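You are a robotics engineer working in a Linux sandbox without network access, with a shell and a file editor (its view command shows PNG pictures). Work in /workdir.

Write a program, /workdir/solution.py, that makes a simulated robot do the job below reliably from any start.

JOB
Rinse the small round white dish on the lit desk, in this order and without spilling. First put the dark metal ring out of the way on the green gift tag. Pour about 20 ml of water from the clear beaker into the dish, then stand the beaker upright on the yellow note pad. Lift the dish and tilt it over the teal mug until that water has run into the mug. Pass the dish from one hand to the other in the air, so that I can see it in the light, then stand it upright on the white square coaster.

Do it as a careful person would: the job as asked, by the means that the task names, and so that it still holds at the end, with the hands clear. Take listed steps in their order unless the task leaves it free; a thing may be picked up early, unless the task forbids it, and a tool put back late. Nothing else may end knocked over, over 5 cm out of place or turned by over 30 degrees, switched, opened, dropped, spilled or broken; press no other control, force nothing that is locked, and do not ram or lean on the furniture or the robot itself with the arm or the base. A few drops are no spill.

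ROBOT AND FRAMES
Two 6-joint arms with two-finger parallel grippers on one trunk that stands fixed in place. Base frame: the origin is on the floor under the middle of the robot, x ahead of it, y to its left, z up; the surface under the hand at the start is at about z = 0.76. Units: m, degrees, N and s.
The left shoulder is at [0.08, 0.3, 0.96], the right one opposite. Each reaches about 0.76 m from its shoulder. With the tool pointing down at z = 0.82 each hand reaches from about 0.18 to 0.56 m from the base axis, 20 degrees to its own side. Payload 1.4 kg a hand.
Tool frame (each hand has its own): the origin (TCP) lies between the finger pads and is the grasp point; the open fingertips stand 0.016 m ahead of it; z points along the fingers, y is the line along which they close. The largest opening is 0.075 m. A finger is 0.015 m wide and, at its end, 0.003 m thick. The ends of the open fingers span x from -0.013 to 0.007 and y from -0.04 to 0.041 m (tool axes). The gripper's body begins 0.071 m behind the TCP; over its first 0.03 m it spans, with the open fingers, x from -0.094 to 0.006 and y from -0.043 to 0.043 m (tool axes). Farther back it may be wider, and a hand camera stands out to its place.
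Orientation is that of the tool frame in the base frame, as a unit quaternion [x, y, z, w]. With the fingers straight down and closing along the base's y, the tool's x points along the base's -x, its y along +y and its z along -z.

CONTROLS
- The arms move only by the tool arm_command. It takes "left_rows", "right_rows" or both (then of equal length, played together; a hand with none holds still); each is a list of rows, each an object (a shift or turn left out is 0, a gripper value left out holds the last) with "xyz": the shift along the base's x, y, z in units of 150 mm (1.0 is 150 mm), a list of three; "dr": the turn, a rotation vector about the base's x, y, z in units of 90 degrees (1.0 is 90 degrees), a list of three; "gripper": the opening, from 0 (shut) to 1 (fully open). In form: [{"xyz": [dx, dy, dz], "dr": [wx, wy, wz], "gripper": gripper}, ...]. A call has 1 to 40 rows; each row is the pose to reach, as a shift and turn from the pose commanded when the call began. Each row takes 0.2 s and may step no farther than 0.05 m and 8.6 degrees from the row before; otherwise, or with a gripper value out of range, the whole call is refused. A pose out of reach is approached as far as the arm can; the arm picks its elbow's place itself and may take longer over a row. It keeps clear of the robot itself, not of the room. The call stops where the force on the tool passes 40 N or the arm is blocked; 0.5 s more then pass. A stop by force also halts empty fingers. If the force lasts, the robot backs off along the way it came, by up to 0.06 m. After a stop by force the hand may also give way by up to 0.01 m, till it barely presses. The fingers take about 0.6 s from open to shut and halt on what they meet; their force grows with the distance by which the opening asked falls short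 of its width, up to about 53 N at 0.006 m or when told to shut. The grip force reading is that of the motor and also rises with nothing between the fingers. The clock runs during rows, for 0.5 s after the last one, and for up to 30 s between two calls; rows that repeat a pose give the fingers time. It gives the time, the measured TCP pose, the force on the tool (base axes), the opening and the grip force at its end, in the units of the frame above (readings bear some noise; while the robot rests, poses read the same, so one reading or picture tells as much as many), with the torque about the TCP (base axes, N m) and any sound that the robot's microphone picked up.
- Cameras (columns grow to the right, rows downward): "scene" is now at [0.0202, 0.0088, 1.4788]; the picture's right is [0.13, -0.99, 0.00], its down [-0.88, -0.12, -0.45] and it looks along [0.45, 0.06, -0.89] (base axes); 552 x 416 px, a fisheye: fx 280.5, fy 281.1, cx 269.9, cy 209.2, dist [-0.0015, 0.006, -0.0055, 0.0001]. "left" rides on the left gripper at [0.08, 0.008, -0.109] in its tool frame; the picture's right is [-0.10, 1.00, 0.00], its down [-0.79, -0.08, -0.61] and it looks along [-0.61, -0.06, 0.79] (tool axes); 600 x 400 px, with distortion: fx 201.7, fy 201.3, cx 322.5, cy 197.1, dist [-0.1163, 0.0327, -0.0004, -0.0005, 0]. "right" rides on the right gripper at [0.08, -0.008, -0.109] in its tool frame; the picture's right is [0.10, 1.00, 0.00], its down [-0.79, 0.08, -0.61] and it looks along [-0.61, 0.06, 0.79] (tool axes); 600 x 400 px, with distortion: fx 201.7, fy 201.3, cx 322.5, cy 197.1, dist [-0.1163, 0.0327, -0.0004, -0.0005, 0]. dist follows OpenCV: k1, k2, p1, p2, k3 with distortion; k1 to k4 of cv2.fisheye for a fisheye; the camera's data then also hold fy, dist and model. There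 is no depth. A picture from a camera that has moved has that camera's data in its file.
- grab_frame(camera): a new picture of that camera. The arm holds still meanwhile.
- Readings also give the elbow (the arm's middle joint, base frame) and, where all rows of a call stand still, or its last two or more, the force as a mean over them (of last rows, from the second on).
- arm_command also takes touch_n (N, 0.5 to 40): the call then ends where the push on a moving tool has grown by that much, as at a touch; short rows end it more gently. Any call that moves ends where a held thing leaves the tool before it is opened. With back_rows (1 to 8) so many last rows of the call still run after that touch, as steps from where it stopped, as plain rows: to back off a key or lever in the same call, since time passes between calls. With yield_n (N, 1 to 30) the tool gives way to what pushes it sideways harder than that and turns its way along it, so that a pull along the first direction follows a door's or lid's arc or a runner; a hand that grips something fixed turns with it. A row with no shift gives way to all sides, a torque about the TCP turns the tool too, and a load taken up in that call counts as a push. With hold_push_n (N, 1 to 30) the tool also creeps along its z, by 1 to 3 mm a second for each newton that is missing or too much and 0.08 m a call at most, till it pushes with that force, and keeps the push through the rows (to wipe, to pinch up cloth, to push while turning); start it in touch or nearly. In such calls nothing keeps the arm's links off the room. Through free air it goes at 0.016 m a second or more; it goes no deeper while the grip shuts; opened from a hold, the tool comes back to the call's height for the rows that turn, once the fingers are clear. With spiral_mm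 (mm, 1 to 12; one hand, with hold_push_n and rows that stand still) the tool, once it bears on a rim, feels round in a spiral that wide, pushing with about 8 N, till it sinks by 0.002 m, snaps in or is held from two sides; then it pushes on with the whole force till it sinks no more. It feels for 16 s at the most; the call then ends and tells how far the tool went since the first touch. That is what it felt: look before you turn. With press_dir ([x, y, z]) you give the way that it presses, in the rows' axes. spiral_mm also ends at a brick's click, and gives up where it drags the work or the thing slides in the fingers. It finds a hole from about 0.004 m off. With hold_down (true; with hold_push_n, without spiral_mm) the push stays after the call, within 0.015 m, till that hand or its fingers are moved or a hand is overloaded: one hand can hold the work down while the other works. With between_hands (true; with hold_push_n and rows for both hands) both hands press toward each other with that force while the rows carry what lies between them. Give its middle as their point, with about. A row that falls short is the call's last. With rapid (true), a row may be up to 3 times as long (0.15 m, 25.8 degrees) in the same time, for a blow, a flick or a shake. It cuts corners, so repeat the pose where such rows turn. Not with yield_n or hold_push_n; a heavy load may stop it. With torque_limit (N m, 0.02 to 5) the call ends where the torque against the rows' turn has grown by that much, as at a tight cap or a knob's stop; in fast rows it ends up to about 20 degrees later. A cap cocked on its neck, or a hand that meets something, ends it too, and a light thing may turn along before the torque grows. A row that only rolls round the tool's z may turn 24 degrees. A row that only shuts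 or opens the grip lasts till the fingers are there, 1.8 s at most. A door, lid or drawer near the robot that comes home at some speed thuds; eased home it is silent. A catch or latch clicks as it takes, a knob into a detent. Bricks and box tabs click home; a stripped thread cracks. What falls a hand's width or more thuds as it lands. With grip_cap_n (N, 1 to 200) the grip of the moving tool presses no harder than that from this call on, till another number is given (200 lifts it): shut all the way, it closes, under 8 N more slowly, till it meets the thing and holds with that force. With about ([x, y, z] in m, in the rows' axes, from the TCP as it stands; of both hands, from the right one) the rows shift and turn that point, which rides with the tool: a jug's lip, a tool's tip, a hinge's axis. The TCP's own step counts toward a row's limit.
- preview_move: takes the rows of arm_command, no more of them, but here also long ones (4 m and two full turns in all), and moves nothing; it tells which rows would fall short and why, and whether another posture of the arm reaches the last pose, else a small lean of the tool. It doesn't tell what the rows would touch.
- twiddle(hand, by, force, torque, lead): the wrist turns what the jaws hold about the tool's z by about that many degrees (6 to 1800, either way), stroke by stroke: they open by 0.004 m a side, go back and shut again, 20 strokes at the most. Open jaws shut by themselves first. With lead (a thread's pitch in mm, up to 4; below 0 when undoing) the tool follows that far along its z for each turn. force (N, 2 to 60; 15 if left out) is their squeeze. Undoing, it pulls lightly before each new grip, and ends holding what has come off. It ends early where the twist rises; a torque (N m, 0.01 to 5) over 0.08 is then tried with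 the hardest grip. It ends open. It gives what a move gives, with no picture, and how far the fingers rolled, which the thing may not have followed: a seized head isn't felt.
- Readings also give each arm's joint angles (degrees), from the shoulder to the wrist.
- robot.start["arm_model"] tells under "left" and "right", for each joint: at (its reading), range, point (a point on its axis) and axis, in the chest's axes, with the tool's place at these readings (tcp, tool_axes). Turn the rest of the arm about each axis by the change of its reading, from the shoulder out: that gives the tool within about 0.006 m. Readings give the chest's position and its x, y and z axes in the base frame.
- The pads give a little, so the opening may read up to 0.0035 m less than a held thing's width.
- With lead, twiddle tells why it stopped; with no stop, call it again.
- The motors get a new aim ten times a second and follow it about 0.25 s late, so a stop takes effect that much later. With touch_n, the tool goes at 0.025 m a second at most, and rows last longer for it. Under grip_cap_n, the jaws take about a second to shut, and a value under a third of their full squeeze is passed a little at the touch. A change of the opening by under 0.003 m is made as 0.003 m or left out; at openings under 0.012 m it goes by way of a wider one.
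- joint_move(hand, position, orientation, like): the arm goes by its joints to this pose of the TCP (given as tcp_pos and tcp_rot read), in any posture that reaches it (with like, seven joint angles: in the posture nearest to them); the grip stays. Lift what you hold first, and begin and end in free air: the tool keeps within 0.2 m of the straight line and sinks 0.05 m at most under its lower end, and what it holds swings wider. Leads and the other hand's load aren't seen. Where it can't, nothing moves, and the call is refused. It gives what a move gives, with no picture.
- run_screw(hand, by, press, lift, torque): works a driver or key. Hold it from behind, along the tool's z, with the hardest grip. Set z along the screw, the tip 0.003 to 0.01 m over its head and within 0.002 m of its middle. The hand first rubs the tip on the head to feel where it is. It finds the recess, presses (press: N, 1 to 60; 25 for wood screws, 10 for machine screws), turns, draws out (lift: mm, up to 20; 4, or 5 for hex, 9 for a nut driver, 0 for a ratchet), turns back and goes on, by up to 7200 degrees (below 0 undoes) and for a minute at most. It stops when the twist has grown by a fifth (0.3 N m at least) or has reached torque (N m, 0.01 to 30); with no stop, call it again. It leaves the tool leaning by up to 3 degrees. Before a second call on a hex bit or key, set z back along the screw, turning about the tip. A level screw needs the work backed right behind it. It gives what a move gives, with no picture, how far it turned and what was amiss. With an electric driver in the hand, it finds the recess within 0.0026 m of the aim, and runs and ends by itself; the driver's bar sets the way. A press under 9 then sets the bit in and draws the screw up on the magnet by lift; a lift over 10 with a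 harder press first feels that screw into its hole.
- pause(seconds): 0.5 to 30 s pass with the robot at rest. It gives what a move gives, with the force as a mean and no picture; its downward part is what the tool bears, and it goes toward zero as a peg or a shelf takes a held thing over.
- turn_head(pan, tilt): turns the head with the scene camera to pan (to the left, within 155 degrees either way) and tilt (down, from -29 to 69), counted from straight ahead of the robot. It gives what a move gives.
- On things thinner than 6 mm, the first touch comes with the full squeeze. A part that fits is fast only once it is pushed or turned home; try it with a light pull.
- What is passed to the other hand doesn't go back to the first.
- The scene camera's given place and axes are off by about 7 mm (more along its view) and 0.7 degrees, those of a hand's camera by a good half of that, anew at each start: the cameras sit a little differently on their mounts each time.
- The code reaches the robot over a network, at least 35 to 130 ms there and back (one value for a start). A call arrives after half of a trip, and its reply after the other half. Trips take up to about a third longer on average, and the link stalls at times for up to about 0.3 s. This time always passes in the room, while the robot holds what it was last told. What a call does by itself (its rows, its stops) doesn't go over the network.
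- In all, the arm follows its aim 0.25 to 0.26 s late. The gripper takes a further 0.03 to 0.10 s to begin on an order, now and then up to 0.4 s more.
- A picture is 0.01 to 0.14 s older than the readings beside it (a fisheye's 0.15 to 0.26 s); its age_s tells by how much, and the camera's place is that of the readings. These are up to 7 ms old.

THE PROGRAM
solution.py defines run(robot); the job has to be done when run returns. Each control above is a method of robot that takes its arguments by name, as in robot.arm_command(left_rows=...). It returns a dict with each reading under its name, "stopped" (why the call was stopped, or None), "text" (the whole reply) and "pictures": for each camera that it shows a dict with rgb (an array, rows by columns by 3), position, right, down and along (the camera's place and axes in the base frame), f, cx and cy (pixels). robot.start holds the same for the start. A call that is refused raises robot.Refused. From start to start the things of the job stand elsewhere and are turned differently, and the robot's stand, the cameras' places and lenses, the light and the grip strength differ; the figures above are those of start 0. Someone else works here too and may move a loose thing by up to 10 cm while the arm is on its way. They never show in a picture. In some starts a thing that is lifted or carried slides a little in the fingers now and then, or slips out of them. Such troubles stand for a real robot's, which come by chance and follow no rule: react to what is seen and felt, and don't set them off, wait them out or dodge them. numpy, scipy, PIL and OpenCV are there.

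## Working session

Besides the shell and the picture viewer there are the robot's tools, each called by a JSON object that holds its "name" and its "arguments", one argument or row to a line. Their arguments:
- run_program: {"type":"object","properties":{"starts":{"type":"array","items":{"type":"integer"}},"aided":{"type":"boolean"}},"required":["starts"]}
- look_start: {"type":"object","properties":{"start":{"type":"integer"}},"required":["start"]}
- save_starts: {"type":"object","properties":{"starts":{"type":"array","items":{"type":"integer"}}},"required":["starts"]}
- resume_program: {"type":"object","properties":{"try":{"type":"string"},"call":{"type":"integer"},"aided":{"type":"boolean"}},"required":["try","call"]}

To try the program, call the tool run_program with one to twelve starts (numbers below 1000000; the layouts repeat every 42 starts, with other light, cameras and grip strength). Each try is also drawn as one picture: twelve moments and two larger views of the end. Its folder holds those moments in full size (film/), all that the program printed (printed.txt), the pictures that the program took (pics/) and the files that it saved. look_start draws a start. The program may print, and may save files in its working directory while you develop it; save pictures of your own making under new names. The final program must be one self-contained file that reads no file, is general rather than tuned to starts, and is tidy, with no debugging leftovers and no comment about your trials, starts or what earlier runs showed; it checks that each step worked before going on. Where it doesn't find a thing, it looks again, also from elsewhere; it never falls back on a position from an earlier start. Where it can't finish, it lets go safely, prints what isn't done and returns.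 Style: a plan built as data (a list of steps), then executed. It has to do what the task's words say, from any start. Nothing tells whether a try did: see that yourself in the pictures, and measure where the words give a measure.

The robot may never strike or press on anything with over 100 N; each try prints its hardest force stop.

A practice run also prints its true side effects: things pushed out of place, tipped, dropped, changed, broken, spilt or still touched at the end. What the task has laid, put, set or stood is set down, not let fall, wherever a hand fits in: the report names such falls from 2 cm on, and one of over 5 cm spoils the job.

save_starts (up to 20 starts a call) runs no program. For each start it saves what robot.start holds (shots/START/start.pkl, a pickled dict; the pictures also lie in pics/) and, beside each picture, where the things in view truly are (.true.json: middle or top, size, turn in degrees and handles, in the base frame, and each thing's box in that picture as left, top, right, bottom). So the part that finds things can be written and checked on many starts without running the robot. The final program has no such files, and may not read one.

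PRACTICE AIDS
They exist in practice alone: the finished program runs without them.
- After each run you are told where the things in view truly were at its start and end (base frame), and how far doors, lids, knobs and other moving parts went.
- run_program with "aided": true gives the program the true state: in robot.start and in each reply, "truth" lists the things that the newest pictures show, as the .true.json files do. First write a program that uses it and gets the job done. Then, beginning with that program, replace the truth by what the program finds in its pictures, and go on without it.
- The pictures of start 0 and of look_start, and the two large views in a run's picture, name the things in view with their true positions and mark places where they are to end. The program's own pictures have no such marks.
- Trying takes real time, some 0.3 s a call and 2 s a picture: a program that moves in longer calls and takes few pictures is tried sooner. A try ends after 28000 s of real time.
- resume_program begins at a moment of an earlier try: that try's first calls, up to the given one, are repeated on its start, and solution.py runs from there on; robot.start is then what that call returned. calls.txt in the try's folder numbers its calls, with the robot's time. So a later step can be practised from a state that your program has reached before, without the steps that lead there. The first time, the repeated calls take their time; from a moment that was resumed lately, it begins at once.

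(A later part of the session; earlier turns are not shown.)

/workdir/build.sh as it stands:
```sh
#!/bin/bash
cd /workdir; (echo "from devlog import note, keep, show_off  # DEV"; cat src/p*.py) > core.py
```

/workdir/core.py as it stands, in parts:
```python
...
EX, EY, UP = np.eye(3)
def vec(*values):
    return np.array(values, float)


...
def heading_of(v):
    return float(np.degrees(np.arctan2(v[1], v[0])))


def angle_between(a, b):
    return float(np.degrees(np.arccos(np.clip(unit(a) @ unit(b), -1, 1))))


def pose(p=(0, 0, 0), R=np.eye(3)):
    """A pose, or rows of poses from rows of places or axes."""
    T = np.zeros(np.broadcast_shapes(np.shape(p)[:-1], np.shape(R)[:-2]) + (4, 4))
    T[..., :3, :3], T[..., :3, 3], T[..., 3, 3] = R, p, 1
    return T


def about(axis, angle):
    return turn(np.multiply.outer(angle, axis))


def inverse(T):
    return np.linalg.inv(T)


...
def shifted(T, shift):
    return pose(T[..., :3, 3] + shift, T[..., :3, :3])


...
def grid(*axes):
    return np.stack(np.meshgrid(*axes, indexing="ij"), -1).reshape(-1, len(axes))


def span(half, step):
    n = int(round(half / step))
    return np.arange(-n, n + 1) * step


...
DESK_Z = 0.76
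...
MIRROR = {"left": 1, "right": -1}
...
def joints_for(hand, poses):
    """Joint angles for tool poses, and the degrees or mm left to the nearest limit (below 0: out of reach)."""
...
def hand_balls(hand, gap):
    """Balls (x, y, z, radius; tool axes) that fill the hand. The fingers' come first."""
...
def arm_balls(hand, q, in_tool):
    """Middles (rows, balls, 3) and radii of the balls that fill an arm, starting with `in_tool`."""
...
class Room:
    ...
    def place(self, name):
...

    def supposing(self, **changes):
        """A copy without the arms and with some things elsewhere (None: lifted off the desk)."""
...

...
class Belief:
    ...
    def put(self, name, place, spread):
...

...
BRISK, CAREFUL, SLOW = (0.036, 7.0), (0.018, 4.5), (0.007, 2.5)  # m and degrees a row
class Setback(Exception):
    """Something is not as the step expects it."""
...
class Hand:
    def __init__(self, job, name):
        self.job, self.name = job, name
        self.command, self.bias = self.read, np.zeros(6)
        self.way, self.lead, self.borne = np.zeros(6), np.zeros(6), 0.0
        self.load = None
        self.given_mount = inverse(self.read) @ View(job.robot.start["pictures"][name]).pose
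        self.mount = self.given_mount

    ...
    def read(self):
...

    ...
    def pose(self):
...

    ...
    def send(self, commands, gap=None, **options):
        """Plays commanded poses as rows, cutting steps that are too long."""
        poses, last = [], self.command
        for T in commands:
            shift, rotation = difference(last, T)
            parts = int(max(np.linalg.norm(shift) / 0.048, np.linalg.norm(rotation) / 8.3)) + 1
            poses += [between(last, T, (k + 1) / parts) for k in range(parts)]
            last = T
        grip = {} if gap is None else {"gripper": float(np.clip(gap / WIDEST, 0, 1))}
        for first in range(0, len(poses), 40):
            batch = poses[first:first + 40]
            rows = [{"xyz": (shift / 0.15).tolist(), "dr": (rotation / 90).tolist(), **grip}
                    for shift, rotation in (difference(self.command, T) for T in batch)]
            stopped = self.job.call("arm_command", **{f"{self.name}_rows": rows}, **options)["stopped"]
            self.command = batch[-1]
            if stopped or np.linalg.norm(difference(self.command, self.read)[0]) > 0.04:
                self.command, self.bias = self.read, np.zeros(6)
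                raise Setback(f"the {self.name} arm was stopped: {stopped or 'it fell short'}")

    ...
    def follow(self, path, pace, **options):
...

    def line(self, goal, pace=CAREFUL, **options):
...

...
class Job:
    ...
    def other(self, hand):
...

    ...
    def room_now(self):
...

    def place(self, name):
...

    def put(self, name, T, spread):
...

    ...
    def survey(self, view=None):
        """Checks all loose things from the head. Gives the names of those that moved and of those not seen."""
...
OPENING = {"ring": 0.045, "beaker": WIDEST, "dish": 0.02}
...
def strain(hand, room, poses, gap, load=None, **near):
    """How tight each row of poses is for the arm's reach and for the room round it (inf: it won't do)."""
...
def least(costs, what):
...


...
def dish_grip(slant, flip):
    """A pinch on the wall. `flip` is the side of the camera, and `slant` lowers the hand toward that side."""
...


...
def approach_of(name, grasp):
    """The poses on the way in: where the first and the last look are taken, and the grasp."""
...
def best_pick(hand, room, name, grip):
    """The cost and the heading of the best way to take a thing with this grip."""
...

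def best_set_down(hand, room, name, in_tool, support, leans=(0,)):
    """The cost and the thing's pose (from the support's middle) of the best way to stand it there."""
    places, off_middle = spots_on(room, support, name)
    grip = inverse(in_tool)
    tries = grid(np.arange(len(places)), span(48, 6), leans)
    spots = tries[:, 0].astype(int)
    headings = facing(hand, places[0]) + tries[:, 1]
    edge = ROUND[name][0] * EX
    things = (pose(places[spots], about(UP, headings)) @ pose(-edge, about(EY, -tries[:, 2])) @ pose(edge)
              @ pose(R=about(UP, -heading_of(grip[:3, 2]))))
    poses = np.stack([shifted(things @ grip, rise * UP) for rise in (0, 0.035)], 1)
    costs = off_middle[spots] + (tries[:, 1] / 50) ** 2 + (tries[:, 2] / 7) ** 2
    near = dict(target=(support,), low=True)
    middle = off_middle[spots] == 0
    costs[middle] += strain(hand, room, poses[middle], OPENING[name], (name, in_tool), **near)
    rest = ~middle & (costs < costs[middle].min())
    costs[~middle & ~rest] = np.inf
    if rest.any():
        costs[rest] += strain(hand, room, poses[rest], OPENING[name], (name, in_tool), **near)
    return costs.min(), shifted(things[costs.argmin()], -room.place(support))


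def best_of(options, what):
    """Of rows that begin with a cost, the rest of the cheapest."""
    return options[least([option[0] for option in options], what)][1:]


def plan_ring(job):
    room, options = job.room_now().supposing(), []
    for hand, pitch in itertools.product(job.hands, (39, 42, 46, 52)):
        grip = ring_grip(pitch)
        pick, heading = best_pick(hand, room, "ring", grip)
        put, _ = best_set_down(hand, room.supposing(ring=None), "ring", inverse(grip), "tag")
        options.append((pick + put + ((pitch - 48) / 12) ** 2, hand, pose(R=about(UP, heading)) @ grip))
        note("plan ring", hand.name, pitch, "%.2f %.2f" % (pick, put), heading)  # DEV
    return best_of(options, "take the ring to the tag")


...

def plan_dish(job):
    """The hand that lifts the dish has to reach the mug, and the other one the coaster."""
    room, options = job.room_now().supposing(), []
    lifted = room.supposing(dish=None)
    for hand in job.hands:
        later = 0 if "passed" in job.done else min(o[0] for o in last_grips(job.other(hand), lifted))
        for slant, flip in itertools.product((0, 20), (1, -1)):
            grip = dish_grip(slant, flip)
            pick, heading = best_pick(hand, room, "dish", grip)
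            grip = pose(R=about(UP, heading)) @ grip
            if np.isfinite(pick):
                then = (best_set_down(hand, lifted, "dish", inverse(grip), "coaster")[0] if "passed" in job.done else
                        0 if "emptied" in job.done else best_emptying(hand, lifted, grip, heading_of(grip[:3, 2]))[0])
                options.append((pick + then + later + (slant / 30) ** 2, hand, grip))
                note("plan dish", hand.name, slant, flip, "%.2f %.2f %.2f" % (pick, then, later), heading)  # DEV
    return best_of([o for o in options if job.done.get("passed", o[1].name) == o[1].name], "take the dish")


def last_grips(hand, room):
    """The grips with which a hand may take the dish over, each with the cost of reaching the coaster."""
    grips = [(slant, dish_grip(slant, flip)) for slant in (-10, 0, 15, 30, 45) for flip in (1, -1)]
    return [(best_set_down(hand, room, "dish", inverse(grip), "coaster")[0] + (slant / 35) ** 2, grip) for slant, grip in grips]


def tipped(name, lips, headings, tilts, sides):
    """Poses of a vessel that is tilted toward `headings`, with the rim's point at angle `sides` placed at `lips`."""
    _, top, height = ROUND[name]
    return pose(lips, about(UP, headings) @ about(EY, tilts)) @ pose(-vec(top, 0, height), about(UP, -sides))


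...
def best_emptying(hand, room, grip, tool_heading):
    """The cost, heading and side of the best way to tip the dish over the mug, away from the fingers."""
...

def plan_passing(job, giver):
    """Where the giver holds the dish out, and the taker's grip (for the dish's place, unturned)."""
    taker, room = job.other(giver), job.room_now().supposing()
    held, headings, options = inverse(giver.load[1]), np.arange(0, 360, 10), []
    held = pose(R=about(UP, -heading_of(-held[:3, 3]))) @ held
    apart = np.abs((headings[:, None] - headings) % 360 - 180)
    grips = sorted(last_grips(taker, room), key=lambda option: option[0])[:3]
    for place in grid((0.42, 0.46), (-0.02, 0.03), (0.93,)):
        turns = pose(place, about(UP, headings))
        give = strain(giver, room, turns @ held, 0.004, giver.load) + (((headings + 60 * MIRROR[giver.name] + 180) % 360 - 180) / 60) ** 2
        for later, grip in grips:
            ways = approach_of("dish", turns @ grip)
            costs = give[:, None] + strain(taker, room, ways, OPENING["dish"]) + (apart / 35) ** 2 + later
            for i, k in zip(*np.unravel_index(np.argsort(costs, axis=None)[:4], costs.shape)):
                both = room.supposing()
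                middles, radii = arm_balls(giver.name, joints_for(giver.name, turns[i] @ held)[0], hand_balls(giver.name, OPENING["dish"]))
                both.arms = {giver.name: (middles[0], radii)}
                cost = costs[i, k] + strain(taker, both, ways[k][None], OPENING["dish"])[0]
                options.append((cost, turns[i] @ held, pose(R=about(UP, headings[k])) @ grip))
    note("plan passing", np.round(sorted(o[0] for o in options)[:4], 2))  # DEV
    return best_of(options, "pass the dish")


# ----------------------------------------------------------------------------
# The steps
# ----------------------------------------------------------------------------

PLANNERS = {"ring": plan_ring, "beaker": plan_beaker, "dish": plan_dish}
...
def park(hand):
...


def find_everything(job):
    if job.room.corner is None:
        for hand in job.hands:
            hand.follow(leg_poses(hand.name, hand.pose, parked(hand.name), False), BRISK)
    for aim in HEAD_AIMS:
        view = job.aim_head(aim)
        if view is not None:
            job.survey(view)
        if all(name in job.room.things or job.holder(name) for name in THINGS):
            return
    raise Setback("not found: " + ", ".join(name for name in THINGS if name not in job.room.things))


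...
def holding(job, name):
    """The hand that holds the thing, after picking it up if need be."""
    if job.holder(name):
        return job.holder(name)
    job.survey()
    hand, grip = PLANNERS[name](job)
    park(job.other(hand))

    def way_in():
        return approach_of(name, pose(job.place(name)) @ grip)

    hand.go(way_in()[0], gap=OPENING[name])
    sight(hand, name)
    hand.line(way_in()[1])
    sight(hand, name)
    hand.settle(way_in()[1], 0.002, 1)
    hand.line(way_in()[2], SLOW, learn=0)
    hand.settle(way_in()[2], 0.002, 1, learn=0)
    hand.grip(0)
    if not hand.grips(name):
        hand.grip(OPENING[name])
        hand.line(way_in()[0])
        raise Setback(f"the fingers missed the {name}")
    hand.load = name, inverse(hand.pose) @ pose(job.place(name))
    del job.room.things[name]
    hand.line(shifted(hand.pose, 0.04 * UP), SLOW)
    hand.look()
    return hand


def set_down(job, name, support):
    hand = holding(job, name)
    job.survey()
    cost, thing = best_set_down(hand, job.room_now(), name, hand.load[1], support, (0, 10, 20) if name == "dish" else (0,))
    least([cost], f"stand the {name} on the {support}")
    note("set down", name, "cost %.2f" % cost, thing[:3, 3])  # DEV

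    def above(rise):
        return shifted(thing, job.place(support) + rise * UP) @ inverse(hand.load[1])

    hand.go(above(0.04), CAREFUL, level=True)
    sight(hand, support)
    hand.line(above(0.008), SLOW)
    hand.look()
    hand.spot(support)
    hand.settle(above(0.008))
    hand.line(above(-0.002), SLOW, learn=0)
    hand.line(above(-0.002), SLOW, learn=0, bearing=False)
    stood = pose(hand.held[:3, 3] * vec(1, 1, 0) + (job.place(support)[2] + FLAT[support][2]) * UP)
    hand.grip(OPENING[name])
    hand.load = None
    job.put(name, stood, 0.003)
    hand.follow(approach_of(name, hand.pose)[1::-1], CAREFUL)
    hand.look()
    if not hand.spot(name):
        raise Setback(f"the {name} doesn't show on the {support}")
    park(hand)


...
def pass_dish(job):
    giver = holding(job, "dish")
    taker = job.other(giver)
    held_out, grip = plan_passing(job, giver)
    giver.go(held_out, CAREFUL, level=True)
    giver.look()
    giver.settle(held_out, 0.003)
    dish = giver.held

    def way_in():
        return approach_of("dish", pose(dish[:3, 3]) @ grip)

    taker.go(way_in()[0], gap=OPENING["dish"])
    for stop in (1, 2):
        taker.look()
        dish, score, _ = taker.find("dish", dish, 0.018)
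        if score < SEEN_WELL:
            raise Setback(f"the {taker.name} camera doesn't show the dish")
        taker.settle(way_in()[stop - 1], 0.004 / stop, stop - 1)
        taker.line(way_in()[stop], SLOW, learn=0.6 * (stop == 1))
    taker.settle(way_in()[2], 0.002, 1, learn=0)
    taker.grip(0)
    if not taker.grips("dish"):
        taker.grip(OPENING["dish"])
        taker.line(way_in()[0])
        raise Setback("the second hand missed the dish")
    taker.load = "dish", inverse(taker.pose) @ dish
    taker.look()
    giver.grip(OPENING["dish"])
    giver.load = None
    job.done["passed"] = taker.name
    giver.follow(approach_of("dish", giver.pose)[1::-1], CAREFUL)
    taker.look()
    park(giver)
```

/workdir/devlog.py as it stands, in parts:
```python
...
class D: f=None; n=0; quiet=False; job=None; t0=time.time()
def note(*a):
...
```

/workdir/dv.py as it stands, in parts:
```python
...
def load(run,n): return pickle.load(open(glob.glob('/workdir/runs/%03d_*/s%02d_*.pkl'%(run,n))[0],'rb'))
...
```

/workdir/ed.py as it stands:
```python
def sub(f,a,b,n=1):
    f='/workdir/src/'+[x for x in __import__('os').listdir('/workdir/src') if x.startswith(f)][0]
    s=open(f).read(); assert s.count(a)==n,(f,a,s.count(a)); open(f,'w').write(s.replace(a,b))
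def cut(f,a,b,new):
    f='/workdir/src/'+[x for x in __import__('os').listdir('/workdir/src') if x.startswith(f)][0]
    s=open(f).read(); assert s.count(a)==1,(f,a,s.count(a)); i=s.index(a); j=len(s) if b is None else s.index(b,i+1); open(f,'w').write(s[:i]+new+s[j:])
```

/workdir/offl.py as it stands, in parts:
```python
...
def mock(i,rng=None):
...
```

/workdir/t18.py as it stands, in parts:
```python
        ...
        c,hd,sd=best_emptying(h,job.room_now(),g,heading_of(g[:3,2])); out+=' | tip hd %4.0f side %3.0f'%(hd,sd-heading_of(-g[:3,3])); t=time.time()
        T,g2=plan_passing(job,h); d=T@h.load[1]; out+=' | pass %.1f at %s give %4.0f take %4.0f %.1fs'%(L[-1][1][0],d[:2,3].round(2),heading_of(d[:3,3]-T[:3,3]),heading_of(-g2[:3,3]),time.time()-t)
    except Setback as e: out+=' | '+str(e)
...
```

```bash
cd /workdir; python3 - <<'E'
from ed import *
cut('p8','def plan_passing',None,'''def plan_passing(job, giver):
    """Where the giver holds the dish out, and the taker's grip on it."""
    taker, room = job.other(giver), job.room_now().supposing()
    held, options = inverse(giver.load[1]), []
    turns = pose(R=about(UP, span(70, 10)))
    gives = turns @ pose(R=about(UP, -90 * MIRROR[giver.name] - heading_of(-held[:3, 3]))) @ held
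    apart = np.abs(span(70, 10)[:, None] - span(70, 10))
    grips = sorted(last_grips(taker, room), key=lambda option: option[0])[:3]
    for x, tilt in grid((0.40, 0.45), span(30, 15)):
        dish = pose(vec(x, 0, 0.93), about(EY, tilt))
        give = strain(giver, room, dish @ gives, 0.004, giver.load) + (span(70, 10) / 90) ** 2
        for later, grip in grips:
            takes = turns @ pose(R=about(UP, -90 * MIRROR[taker.name] - heading_of(-grip[:3, 3]))) @ grip
            ways = dish @ approach_of("dish", takes)
            costs = give[:, None] + strain(taker, room, ways, OPENING["dish"]) + (apart / 35) ** 2 + (tilt / 35) ** 2 + later
            options += [(costs[i, k], dish @ gives[i], gives[i] @ giver.load[1], takes[k], ways[k]) for i, k in np.argwhere(np.isfinite(costs))]
    best = [(np.inf,)]
    for cost, held_out, in_frame, take, way in sorted(options, key=lambda option: option[0]):
        if cost > best[0][0]:
            break
        middles, radii = arm_balls(giver.name, joints_for(giver.name, held_out)[0], hand_balls(giver.name, OPENING["dish"]))
        room.arms = {giver.name: (middles[0], radii)}
        cost += strain(taker, room, way[None], OPENING["dish"])[0]
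        best = min(best, [(cost, held_out, inverse(in_frame) @ take)], key=lambda option: option[0][0])
    note("plan passing", "%.2f" % best[0][0])  # DEV
    return best_of(best, "pass the dish")
''')
sub('p8','def best_set_down(hand, room, name, in_tool, support, leans=(0,)):','def best_set_down(hand, room, name, in_tool, support):')
sub('p8','span(48, 6), leans)','span(48, 6), (0, 8, 16) if name == "dish" else (0,))')
sub('p8','middle = off_middle[spots] == 0','middle = (off_middle[spots] == 0) & (tries[:, 2] == 0)')
sub('p9',', support, (0, 10, 20) if name == "dish" else (0,))',', support)')
sub('p9','''        return approach_of("dish", pose(dish[:3, 3]) @ grip)''','''        return dish @ approach_of("dish", grip)''')
E
./build.sh; python3 - <<'E'
s=open('/workdir/t18.py').read()
s=s.replace("""' | pass %.1f at %s give %4.0f take %4.0f %.1fs'%(L[-1][1][0],d[:2,3].round(2),heading_of(d[:3,3]-T[:3,3]),heading_of(-g2[:3,3]),time.time()-t)""","""' | pass %s at %.2f tilt %3.0f give %4.0f take %4.0f %.1fs'%(L[-1][1],d[0,3],np.degrees(np.arcsin(d[0,2])),heading_of(d[:3,3]-T[:3,3]),heading_of(d[:3,3]-(d@g2)[:3,3]),time.time()-t)""")
open('/workdir/t18.py','w').write(s)
E
python3 t18.py | cut -c1-2,52-
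```

```text
 0sh l 0  1 [0.11 0.48 0.27] hd  -33 0.4s | tip hd   50 side  80 | pass 1.20 at 0.40 tilt -15 give  -53 take  100 0.3s
 1sh l 0  1 [0.11 0.38 0.94] hd  -33 3.1s | tip hd   45 side  60 | pass 16.36 at 0.40 tilt -15 give  -62 take   62 3.2s
 2sh l 20  1 [0.15 0.56 1.74] hd   -1 3.0s | tip hd   54 side  80 | pass 10.48 at 0.40 tilt  -0 give  -60 take   80 2.6s
 3sh l 0 -1 [0.11 0.64 0.17] hd  -42 1.6s | tip hd -140 side -80 | pass 0.56 at 0.40 tilt   0 give  -90 take   90 0.3s
 4sh l 0  1 [0.11 0.48 0.40] hd  -33 0.7s | tip hd   50 side  80 | pass 8.75 at 0.40 tilt  -0 give  -70 take   50 0.9s
 5sh l 0  1 [0.11 0.89 1.24] hd  -37 4.0s | tip hd   47 side  80 | pass 26.02 at 0.40 tilt -15 give  -62 take   62 3.7s
 6sh r 0  1 [0.11 0.74 3.29] hd   29 1.1s | tip hd   93 side  60 | pass 3.71 at 0.40 tilt   0 give   80 take -100 1.0s
 7sh l 0  1 [0.11 0.49 1.18] hd  -37 2.5s | tip hd   47 side  80 | pass 16.50 at 0.40 tilt -15 give  -62 take   62 3.3s
 8sh r 0 -1 [0.25 0.52 0.10] hd   23 0.6s | tip hd  -71 side -60 | pass 1.45 at 0.40 tilt -15 give   62 take  -81 0.2s
 9sh r 0 -1 [0.15 0.54 0.14] hd   28 1.8s | tip hd  -66 side -60 | pass 2.19 at 0.40 tilt -30 give   49 take  -80 0.2s
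10sh l 0  1 [0.11 0.61 0.78] hd  -38 1.9s | tip hd   46 side  80 | pass 15.87 at 0.40 tilt -15 give  -62 take   62 2.3s
11sh l 0  1 [0.11 0.55 0.09] hd  -33 0.9s | tip hd   50 side  80 | pass 1.39 at 0.40 tilt -15 give  -62 take   81 0.2s
12sh r 0 -1 [0.20 0.52 0.40] hd   18 0.4s | tip hd   89 side  60 | pass 2.10 at 0.40 tilt -30 give   49 take  -80 0.2s
13sh r 0  1 [0.11 0.85 0.11] hd   43 1.7s | tip hd  -59 side -60 | pass 0.56 at 0.40 tilt -15 give   90 take  -71 0.2s
14sh l 20 -1 [0.15 0.33 0.76] hd  -75 0.8s | tip hd -145 side -80 | pass 1.21 at 0.40 tilt  -0 give -120 take   50 0.4s
15sh l 0  1 [0.11 0.49 0.28] hd  -38 0.7s | tip hd   46 side  80 | pass 1.10 at 0.40 tilt -15 give  -53 take  100 0.3s
16sh l 0  1 [0.11 0.38 0.87] hd  -37 1.8s | tip hd   42 side  60 | pass 15.85 at 0.40 tilt -15 give  -62 take   62 3.2s
17sh l 20  1 [0.15 0.96 0.36] hd   -9 2.2s | tip hd   31 side  80 | pass 8.64 at 0.40 tilt   0 give  -60 take   80 2.0s
18sh r 0  1 [0.11 0.30 1.46] hd   34 2.9s | tip hd   98 side  60 | pass 1.96 at 0.40 tilt -15 give   90 take  -62 1.2s
19sh l 0 -1 [0.11 0.67 1.61] hd  -38 2.8s | tip hd -137 side -80 | pass 1.90 at 0.40 tilt   0 give  -80 take  100 1.2s
20sh r 0 -1 [0.25 0.52 2.38] hd   24 4.6s | tip hd  -70 side -60 | pass 3.16 at 0.40 tilt  -0 give   60 take -120 2.0s
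21sh l 0  1 [0.11 0.49 0.46] hd  -33 2.6s | tip hd   50 side  80 | pass 16.49 at 0.40 tilt -15 give  -62 take   62 3.2s
22sh r 0 -1 [0.20 0.52 0.09] hd   19 1.7s | tip hd  -74 side -60 | pass 1.43 at 0.40 tilt -15 give   62 take  -81 0.2s
23sh r 0 -1 [0.53 0.52 0.26] hd   33 1.1s | tip hd  -61 side -60 | pass 2.00 at 0.40 tilt -15 give   62 take  -81 0.2s
24sh l 0  1 [0.11 0.51 0.70] hd  -42 2.8s | tip hd   27 side  80 | pass 8.83 at 0.40 tilt  -0 give  -70 take   50 2.1s
25sh r 0 -1 [0.20 0.57 1.09] hd   28 3.8s | tip hd  -66 side -60 | pass 17.39 at 0.40 tilt -15 give   62 take  -62 3.4s
26sh l 20 -1 [0.15 0.32 0.68] hd  -71 2.6s | tip hd -136 side -60 | pass 1.05 at 0.40 tilt  -0 give -120 take   60 1.6s
27sh l 20 -1 [0.15 0.60 0.38] hd  -74 3.3s | tip hd -144 side -80 | pass 0.78 at 0.40 tilt  -0 give -120 take   60 1.7s
28sh r 0 -1 [0.11 0.82 0.15] hd   38 1.8s | tip hd  -76 side -80 | pass 1.43 at 0.40 tilt -15 give   62 take  -81 0.2s
29sh r 0  1 [0.11 0.30 9.08] hd   31 1.7s | tip hd   95 side  60 | pass 10.13 at 0.40 tilt  -0 give   80 take -100 0.5s
```

```bash
cd /workdir; cat > t19.py <<'E'
from offl import *
job=mock(29); job.put('ring',pose(job.place('tag')),.002); job.put('beaker',pose(job.place('pad')+.012*UP),.002); r=job.room_now().supposing(dish=None)
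for h in job.hands:
    for c,g in last_grips(h,r):
        c2,th=best_set_down(h,r,'dish',inverse(g),'coaster'); print(h.name,'%.2f %.2f'%(c,c2),th[:3,3],angle_between(th[:3,2],UP),'pitch',np.degrees(np.arcsin(-g[2,2])),g[:3,3])
core.note=print
plan_dish(job)
E
python3 t19.py
```

```text
left 9.94 9.86 [-0.0115  0.0005  0.0103] 15.999999999999972 pitch 54.3485959067248 [-0.0406  0.0082  0.0274]
left 12.94 12.86 [-0.0217  0.0216  0.0072] 7.999999999999981 pitch 54.3485959067248 [-0.0406 -0.0082  0.0274]
left 11.11 11.11 [-0.0222 -0.0102  0.0103] 15.999999999999972 pitch 55.599999999999994 [-0.0397  0.008   0.0262]
left 11.64 11.64 [-0.0224  0.0002  0.0103] 15.999999999999995 pitch 55.599999999999994 [-0.0397 -0.008   0.0262]
left 13.11 12.93 [-0.0221 -0.0101  0.0103] 15.999999999999995 pitch 52.844422682277155 [-0.0388  0.0073  0.0247]
left 10.09 9.90 [-0.0224  0.0001  0.0103] 15.999999999999995 pitch 52.844422682277155 [-0.0388 -0.0073  0.0247]
left 12.17 11.44 [-0.0113 -0.0101  0.0103] 15.999999999999995 pitch 45.60790879502982 [-0.0382  0.0063  0.0239]
left 9.84 9.10 [-0.0116  0.      0.0103] 15.999999999999995 pitch 45.60790879502982 [-0.0382 -0.0063  0.0239]
left 9.08 7.42 [-0.0217  0.0109  0.0072] 7.999999999999981 pitch 35.69309577577046 [-0.0381  0.0054  0.0237]
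left 13.64 11.99 [-0.011   0.0108  0.0072] 7.999999999999981 pitch 35.69309577577046 [-0.0381 -0.0054  0.0237]
right 5.09 5.00 [0.0105 0.0107 0.0072] 7.999999999999981 pitch 54.3485959067248 [-0.0406  0.0082  0.0274]
right 2.71 2.63 [-0.011  -0.      0.0072] 7.999999999999981 pitch 54.3485959067248 [-0.0406 -0.0082  0.0274]
right 3.65 3.65 [0.0105 0.0107 0.0072] 7.999999999999981 pitch 55.599999999999994 [-0.0397  0.008   0.0262]
right 2.57 2.57 [-0.011  -0.      0.0072] 7.999999999999981 pitch 55.599999999999994 [-0.0397 -0.008   0.0262]
right 3.10 2.92 [ 0.0105 -0.      0.0072] 7.999999999999981 pitch 52.844422682277155 [-0.0388  0.0073  0.0247]
right 4.57 4.39 [-0.0215 -0.0108  0.004 ] 0.0 pitch 52.844422682277155 [-0.0388 -0.0073  0.0247]
right 3.18 2.44 [-0.0108  0.0107  0.004 ] 0.0 pitch 45.60790879502982 [-0.0382  0.0063  0.0239]
right 6.30 5.57 [-0.0108  0.0215  0.004 ] 0.0 pitch 45.60790879502982 [-0.0382 -0.0063  0.0239]
right 2.84 1.18 [0.    0.    0.004] 0.0 pitch 35.69309577577046 [-0.0381  0.0054  0.0237]
right 5.75 4.10 [-0.011  -0.      0.0072] 7.999999999999981 pitch 35.69309577577046 [-0.0381 -0.0054  0.0237]
plan dish left 0 1 0.11 inf 2.57 -34.824489156956794
plan dish left 0 -1 0.11 inf 2.57 -34.824489156956794
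plan dish left 20 1 0.15 inf 2.57 -2.0335295733755743
plan dish left 20 -1 0.15 inf 2.57 -67.61544874053801
plan dish right 0 1 0.11 0.30 9.08 31.328692867804165
plan dish right 0 -1 0.11 0.64 9.08 31.328692867804165
plan dish right 20 1 0.16 0.15 9.08 59.119652451385384
plan dish right 20 -1 0.15 0.39 9.08 -1.462266715777055
```

```bash
cd /workdir; python3 - <<'E'
from ed import *
cut('p8','def plan_dish','def last_grips','''def plan_dish(job):
    """The hand that lifts the dish has to reach the mug, and the other one the coaster."""
    room, options = job.room_now().supposing(), []
    lifted = room.supposing(dish=None)
    for hand, slant, flip in itertools.product(job.hands, (0, 20, 40), (1, -1)):
        cost, heading = best_pick(hand, room, "dish", dish_grip(slant, flip))
        grip = pose(R=about(UP, heading)) @ dish_grip(slant, flip)
        if "passed" in job.done:
            cost += best_set_down(hand, lifted, "dish", inverse(grip), "coaster")[0] if job.done["passed"] == hand.name else np.inf
        elif "emptied" not in job.done:
            cost += best_emptying(hand, lifted, grip, heading_of(grip[:3, 2]))[0]
        options.append((cost + (slant / 30) ** 2, hand, grip))
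        note("plan dish", hand.name, slant, flip, "%.2f" % options[-1][0], heading)  # DEV
    if "passed" not in job.done:
        grips = {hand: last_grips(job.other(hand), lifted) for hand in job.hands}
        best = (np.inf,)
        for cost, hand, grip in sorted(options, key=first):
            if cost + grips[hand][0][0] < best[0]:
                best = min(best, (cost + best_passing(hand, lifted, grip, grips[hand])[0], hand, grip), key=first)
        options = [best]
    note("plan dish total %.2f" % min(o[0] for o in options))  # DEV
    return best_of(options, "take the dish")


''')
cut('p8','def last_grips','def tipped','''def last_grips(hand, room):
    """The best grips with which a hand may take the dish over, each with the cost of reaching the coaster."""
    options = [(best_set_down(hand, room, "dish", inverse(dish_grip(slant, flip)), "coaster")[0] + (slant / 35) ** 2, dish_grip(slant, flip))
               for slant in (-10, 0, 15, 30, 45) for flip in (1, -1)]
    return sorted(options, key=first)[:4]


''')
cut('p8','def plan_passing',None,'''def best_passing(giver, room, held, grips):
    """The cost, the giver's pose and the taker's grip of the best way to pass the dish."""
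    taker, room, swings, options = giver.job.other(giver), room.supposing(), span(70, 10), []

    def from_own_side(hand, grip):
        return pose(R=about(UP, swings - 90 * MIRROR[hand.name] - heading_of(-grip[:3, 3]))) @ grip

    gives = from_own_side(giver, held)
    for x, tilt in grid((0.40, 0.45), span(20, 20)):
        dish = pose(vec(x, 0, 0.93), about(EY, tilt))
        give = strain(giver, room, dish @ gives, 0.004, ("dish", inverse(held))) + (swings / 90) ** 2 + (tilt / 20) ** 2
        for later, grip in grips:
            takes = from_own_side(taker, grip)
            take = strain(taker, room, dish @ approach_of("dish", takes), OPENING["dish"]) + later
            costs = give[:, None] + take + ((swings[:, None] - swings) / 35) ** 2
            options += [(costs[i, k], dish @ gives[i], held @ inverse(gives[i]) @ takes[k]) for i, k in np.argwhere(np.isfinite(costs))]
    best = (np.inf, None, None)
    for cost, held_out, grip in sorted(options, key=first)[:150]:
        if cost < best[0]:
            middles, radii = arm_balls(giver.name, joints_for(giver.name, held_out)[0], hand_balls(giver.name, OPENING["dish"]))
            room.arms = {giver.name: (middles[0], radii)}
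            way = held_out @ inverse(held) @ approach_of("dish", grip)
            best = min(best, (cost + strain(taker, room, way[None], OPENING["dish"])[0], held_out, grip), key=first)
    note("plan passing", giver.name, "%.2f" % best[0])  # DEV
    return best
''')
sub('p8','''def best_of(options, what):
    """Of rows that begin with a cost, the rest of the cheapest."""
    return options[least([option[0] for option in options], what)][1:]
''','''def first(option):
    return option[0]


def best_of(options, what):
    """Of rows that begin with a cost, the rest of the cheapest."""
    return options[least([first(option) for option in options], what)][1:]
''')
sub('p9','''    held_out, grip = plan_passing(job, giver)
''','''    job.survey()
    room = job.room_now().supposing()
    held_out, grip = best_of([best_passing(giver, room, inverse(giver.load[1]), last_grips(taker, room))], "pass the dish")
''')
sub('p6','for first in range(0, len(poses), 40):\n            batch = poses[first:first + 40]','for begin in range(0, len(poses), 40):\n            batch = poses[begin:begin + 40]')
E
./build.sh; cat > t18.py <<'E'
from offl import *
import sys
for i in (range(30) if len(sys.argv)<2 else map(int,sys.argv[1:])):
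    job=mock(i); L=[]; core.note=lambda *a:L.append(a); t=time.time(); out='%2d'%i
    try:
        job.put('ring',pose(job.place('tag')),.002)
        job.put('beaker',pose(job.place('pad')+.012*UP),.002); t=time.time(); L.clear()
        h,g=plan_dish(job); out+=' dish %s pitch %2.0f cam %2.0f %s %.1fs'%(h.name[0],-np.degrees(np.arcsin(g[2,2])),np.sign(np.cross(g[:3,2],g[:3,0])[2]),L[-1][0][10:],time.time()-t)
        del job.room.things['dish']; h.load='dish',inverse(g); r=job.room_now().supposing()
        c,hd,sd=best_emptying(h,r,g,heading_of(g[:3,2])); out+=' | tip %.1f hd %4.0f side %3.0f'%(c,hd,sd-heading_of(-g[:3,3])); t=time.time()
        c,T,g2=best_passing(h,r,g,last_grips(job.other(h),r)); d=T@h.load[1]; out+=' | pass %.1f at %.2f tilt %3.0f give %4.0f take %4.0f pitch %2.0f'%(c,d[0,3],np.degrees(np.arcsin(d[0,2])),heading_of(d[:3,3]-T[:3,3]),heading_of(d[:3,3]-(d@g2)[:3,3]),-np.degrees(np.arcsin(g2[2,2])))
        c,th=best_set_down(job.other(h),r,'dish',inverse(g2),'coaster'); out+=' | put %.1f off %2.0f lean %2.0f'%(c,np.hypot(*th[:2,3])*1000,angle_between(th[:3,2],UP))
    except Setback as e: out+=' | '+str(e)
    print(out,flush=True)
E
python3 t18.py
```

```text
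 0 dish l pitch 56 cam -1 total 1.57 1.4s | tip 0.7 hd -132 side -80 | pass 0.8 at 0.40 tilt  -0 give  -90 take   90 pitch 53 | put 0.3 off  0 lean  0
 1 dish l pitch 51 cam -1 total 2.24 3.8s | tip 0.3 hd -126 side -40 | pass 1.3 at 0.40 tilt  -0 give -120 take   60 pitch 56 | put 1.0 off  0 lean  0
 2 dish l pitch 51 cam -1 total 3.50 4.9s | tip 0.8 hd -131 side -60 | pass 2.1 at 0.40 tilt  -0 give -120 take   60 pitch 56 | put 1.7 off 11 lean  0
 3 dish l pitch 56 cam -1 total 1.31 2.4s | tip 0.6 hd -140 side -80 | pass 0.6 at 0.40 tilt   0 give  -90 take   90 pitch 53 | put 0.1 off  0 lean  0
 4 dish l pitch 51 cam -1 total 1.86 1.5s | tip 0.4 hd -146 side -60 | pass 0.9 at 0.40 tilt  -0 give -120 take   50 pitch 53 | put 0.2 off  0 lean  0
 5 dish r pitch 51 cam  1 total 3.85 6.6s | tip 0.7 hd  -65 side -80 | pass 2.4 at 0.40 tilt  -0 give  120 take  -60 pitch 54 | put 1.9 off 11 lean  0
 6 dish r pitch 56 cam  1 total 4.56 2.0s | tip 0.7 hd   93 side  60 | pass 3.7 at 0.40 tilt  -0 give   80 take -100 pitch 46 | put 2.7 off 11 lean  8
 7 dish l pitch 51 cam -1 total 2.54 4.9s | tip 0.4 hd -134 side -60 | pass 1.6 at 0.40 tilt   0 give -120 take   60 pitch 56 | put 1.2 off 11 lean  0
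 8 dish r pitch 56 cam  1 total 1.63 2.0s | tip 0.4 hd  101 side  60 | pass 0.6 at 0.40 tilt   0 give   90 take  -90 pitch 53 | put 0.1 off  0 lean  0
 9 dish r pitch 51 cam  1 total 1.96 3.8s | tip 0.3 hd  100 side  40 | pass 0.5 at 0.40 tilt  -0 give  120 take  -60 pitch 56 | put 0.1 off  0 lean  0
10 dish l pitch 51 cam -1 total 2.14 3.0s | tip 0.4 hd -151 side -60 | pass 1.2 at 0.40 tilt  -0 give -120 take   60 pitch 56 | put 0.8 off  0 lean  0
11 dish l pitch 56 cam -1 total 1.31 2.2s | tip 0.6 hd -132 side -80 | pass 0.6 at 0.40 tilt  -0 give  -90 take   90 pitch 53 | put 0.1 off  0 lean  0
12 dish l pitch 51 cam -1 total 1.58 1.2s | tip 0.4 hd -143 side -60 | pass 0.5 at 0.40 tilt  -0 give -120 take   60 pitch 56 | put 0.1 off  0 lean  0
13 dish r pitch 56 cam  1 total 1.73 2.7s | tip 0.9 hd  -59 side -60 | pass 0.8 at 0.40 tilt  -0 give   90 take  -70 pitch 56 | put 0.1 off  0 lean  0
14 dish l pitch 51 cam -1 total 2.14 1.5s | tip 0.3 hd -140 side -60 | pass 1.2 at 0.40 tilt  -0 give -120 take   50 pitch 54 | put 0.7 off  0 lean  0
15 dish l pitch 56 cam -1 total 1.47 1.4s | tip 0.7 hd -137 side -80 | pass 0.7 at 0.40 tilt  -0 give  -90 take   90 pitch 53 | put 0.2 off  0 lean  0
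16 dish l pitch 51 cam -1 total 2.14 3.4s | tip 0.3 hd -129 side -40 | pass 1.3 at 0.40 tilt   0 give -120 take   60 pitch 56 | put 0.9 off  0 lean  0
17 dish l pitch 51 cam -1 total 2.58 3.7s | tip 1.2 hd -145 side -80 | pass 0.8 at 0.40 tilt  -0 give -120 take   60 pitch 56 | put 0.4 off  0 lean  0
18 dish r pitch 56 cam  1 total 2.54 4.0s | tip 0.3 hd   98 side  60 | pass 2.1 at 0.40 tilt   0 give   80 take -100 pitch 46 | put 1.1 off 11 lean  0
19 dish l pitch 56 cam -1 total 2.67 3.2s | tip 0.7 hd -137 side -80 | pass 1.9 at 0.40 tilt  -0 give  -80 take  100 pitch 46 | put 0.9 off 11 lean  0
20 dish r pitch 56 cam -1 total 3.93 5.7s | tip 0.5 hd  -70 side -60 | pass 3.2 at 0.40 tilt  -0 give   60 take -120 pitch 36 | put 1.2 off 11 lean  0
21 dish l pitch 51 cam -1 total 1.75 3.4s | tip 0.3 hd -131 side -60 | pass 0.8 at 0.40 tilt  -0 give -120 take   60 pitch 54 | put 0.4 off  0 lean  0
22 dish r pitch 56 cam -1 total 1.78 2.7s | tip 0.5 hd  -74 side -60 | pass 1.1 at 0.40 tilt  -0 give   70 take -100 pitch 53 | put 0.1 off  0 lean  0
23 dish r pitch 51 cam  1 total 2.66 2.3s | tip 0.3 hd   95 side  40 | pass 0.7 at 0.40 tilt  -0 give  120 take  -60 pitch 54 | put 0.2 off  0 lean  0
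24 dish l pitch 51 cam -1 total 2.17 4.3s | tip 0.4 hd -154 side -60 | pass 1.2 at 0.40 tilt   0 give -120 take   50 pitch 53 | put 0.5 off  0 lean  0
25 dish l pitch 51 cam -1 total 2.52 5.1s | tip 0.3 hd -129 side -40 | pass 1.7 at 0.40 tilt   0 give -120 take   60 pitch 56 | put 1.3 off  0 lean  0
26 dish l pitch 51 cam -1 total 1.96 3.9s | tip 0.3 hd -136 side -60 | pass 1.0 at 0.40 tilt  -0 give -120 take   60 pitch 54 | put 0.6 off  0 lean  0
27 dish l pitch 51 cam -1 total 1.98 4.9s | tip 0.6 hd -144 side -80 | pass 0.8 at 0.40 tilt   0 give -120 take   60 pitch 56 | put 0.4 off  0 lean  0
28 dish r pitch 56 cam  1 total 1.63 2.9s | tip 0.8 hd  -59 side -60 | pass 0.6 at 0.40 tilt  -0 give   90 take  -90 pitch 53 | put 0.1 off  0 lean  0
29 dish l pitch 39 cam -1 total 5.65 3.3s | tip 0.7 hd -142 side -60 | pass 2.9 at 0.40 tilt  -0 give -120 take   60 pitch 56 | put 2.6 off 11 lean  8
```

```bash
cd /workdir; python3 - <<'E'
from ed import *
sub('p8','''    for x, tilt in grid((0.40, 0.45), span(20, 20)):
        dish = pose(vec(x, 0, 0.93), about(EY, tilt))''','''    for depth, rise, tilt in grid((0.07,), (0.11, 0.15), span(20, 20)):
        dish = pose(vec(room.corner[0] + depth, 0, DESK_Z + rise), about(EY, tilt))''')
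sub('p6','        self.load = None\n','        self.load, self.near = None, None\n')
sub('p9','''    hand.line(way_in()[1])
''','''    hand.near = name
    hand.line(way_in()[1])
''')
sub('p9','''        hand.grip(OPENING[name])
        hand.line(way_in()[0])
        raise Setback(f"the fingers missed''','''        raise Setback(f"the fingers missed''')
sub('p9','''    hand.grip(OPENING[name])
    hand.load = None
    job.put(name, stood, 0.003)
    hand.follow(approach_of(name, hand.pose)[1::-1], CAREFUL)
''','''    job.put(name, stood, 0.003)
    let_go(hand)
''')
sub('p9','''        taker.grip(OPENING["dish"])
        taker.line(way_in()[0])
''','')
sub('p9','''    for stop in (1, 2):''','''    taker.near = "dish"
    for stop in (1, 2):''')
sub('p9','''    giver.grip(OPENING["dish"])
    giver.load = None
    job.done["passed"] = taker.name
    giver.follow(approach_of("dish", giver.pose)[1::-1], CAREFUL)
''','''    job.done["passed"] = taker.name
    let_go(giver)
''')
sub('p9','''def find_everything(job):''','''def let_go(hand):
    """Opens the fingers and draws them back the way they came in."""
    name, hand.load, hand.near = hand.near, None, None
    hand.grip(OPENING[name])
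    hand.follow(approach_of(name, hand.pose)[1::-1], CAREFUL)


def stand_back(hand):
    """Takes a hand out of the head's view of the desk, with what it holds."""
    if hand.load and not hand.grips(hand.load[0]):
        hand.load = None
    if not hand.load:
        if hand.near:
            let_go(hand)
        return park(hand)
    grip = inverse(hand.load[1])
    upright = pose(hand.held[:3, 3] + 0.01 * UP, about(UP, heading_of(hand.pose[:3, 2]) - heading_of(grip[:3, 2])))
    hand.line(shifted(upright, max(DESK_Z + 0.05 - upright[2, 3], 0) * UP) @ grip)


def find_everything(job):''')
E
cat > src/pa_run.py <<'E'


# ----------------------------------------------------------------------------
# The plan
# ----------------------------------------------------------------------------

PLAN = [
    ("find the things on the desk", find_everything, ()),
    ("set the left hand right by its camera", calibrate, ("left",)),
    ("set the right hand right by its camera", calibrate, ("right",)),
    ("put the ring on the gift tag", set_down, ("ring", "tag")),
    ("pour 20 ml into the dish", pour, (20,)),
    ("stand the beaker on the note pad", set_down, ("beaker", "pad")),
    ("empty the dish into the mug", empty_dish, ()),
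    ("pass the dish to the other hand", pass_dish, ()),
    ("stand the dish on the coaster", set_down, ("dish", "coaster")),
]
ATTEMPTS = 5


def carry_out(job, what, action, arguments):
    """Does a step. After a setback it draws the hands back, looks afresh and tries again."""
    for attempt in range(ATTEMPTS):
        try:
            if attempt:
                for hand in sorted(job.hands, key=lambda hand: bool(hand.load)):
                    stand_back(hand)
                find_everything(job)
            action(job, *arguments)
            return True
        except (Setback, job.robot.Refused) as setback:
            print(f"{what}: {setback}")
            note("SETBACK", what, setback)  # DEV
    return False
E
cat > devrun.py <<'E'
import pickle, traceback, time, numpy as np
import core, devlog
from devlog import note
class Proxy:
    def __init__(s,r,calls=0): s._r=r; s.start=r.start; s.Refused=r.Refused; s.calls=calls
    def __getattr__(s,n):
        f=getattr(s._r,n)
        def g(**k):
            s.calls+=1; r=f(**k)
            if r.get('stopped') or r.get('sound'): note('!!','call',s.calls,n,r.get('stopped'),r.get('sound'),r.get('text','')[:400].replace('\n',' / '))
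            return r
        return g
def dump(job,tag):
    r=job.robot; job.robot=None; rd=job.readings; job.readings={k:v for k,v in rd.items() if k!='pictures'}
    vs=[getattr(h,'view',None) for h in job.hands]
    for h in job.hands: h.view=None
    job.calls=r.calls; pickle.dump(job,open('state_%s.pkl'%tag,'wb')); job.robot=r
    for h,v in zip(job.hands,vs): h.view=v
    note('== state',tag,'after call',r.calls,'real %.0fs'%(time.time()-devlog.D.t0))
def play(robot,state=None,first=0,last=99):
    if state is None: job=core.Job(Proxy(robot))
    else: job=pickle.load(open(state,'rb')); job.robot=Proxy(robot,job.calls)
    for i,st in list(enumerate(core.PLAN))[first:last+1]:
        note('=====',i,st[0])
        try: ok=core.carry_out(job,*st)
        except Exception: note(traceback.format_exc()); print('crash in',st[0]); return
        if not ok: print('gave up',st[0]); return
        dump(job,str(i))
E
cat > solution.py <<'E'
import sys; sys.path.insert(0,'/workdir')
from devrun import *
def run(robot): play(robot)
E
./build.sh; python3 -c "import core"; python3 t18.py 2 20 29
```

```text
 2 dish l pitch 51 cam -1 total 3.63 5.4s | tip 0.8 hd -131 side -60 | pass 2.3 at 0.47 tilt  -0 give -110 take   60 pitch 56 | put 1.7 off 11 lean  0
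20 dish r pitch 56 cam -1 total 3.97 6.7s | tip 0.5 hd  -70 side -60 | pass 3.2 at 0.47 tilt  -0 give   60 take -120 pitch 36 | put 1.2 off 11 lean  0
29 dish l pitch 39 cam -1 total 5.73 3.8s | tip 0.7 hd -142 side -60 | pass 3.0 at 0.52 tilt  -0 give -120 take   50 pitch 56 | put 2.6 off 11 lean  8
```

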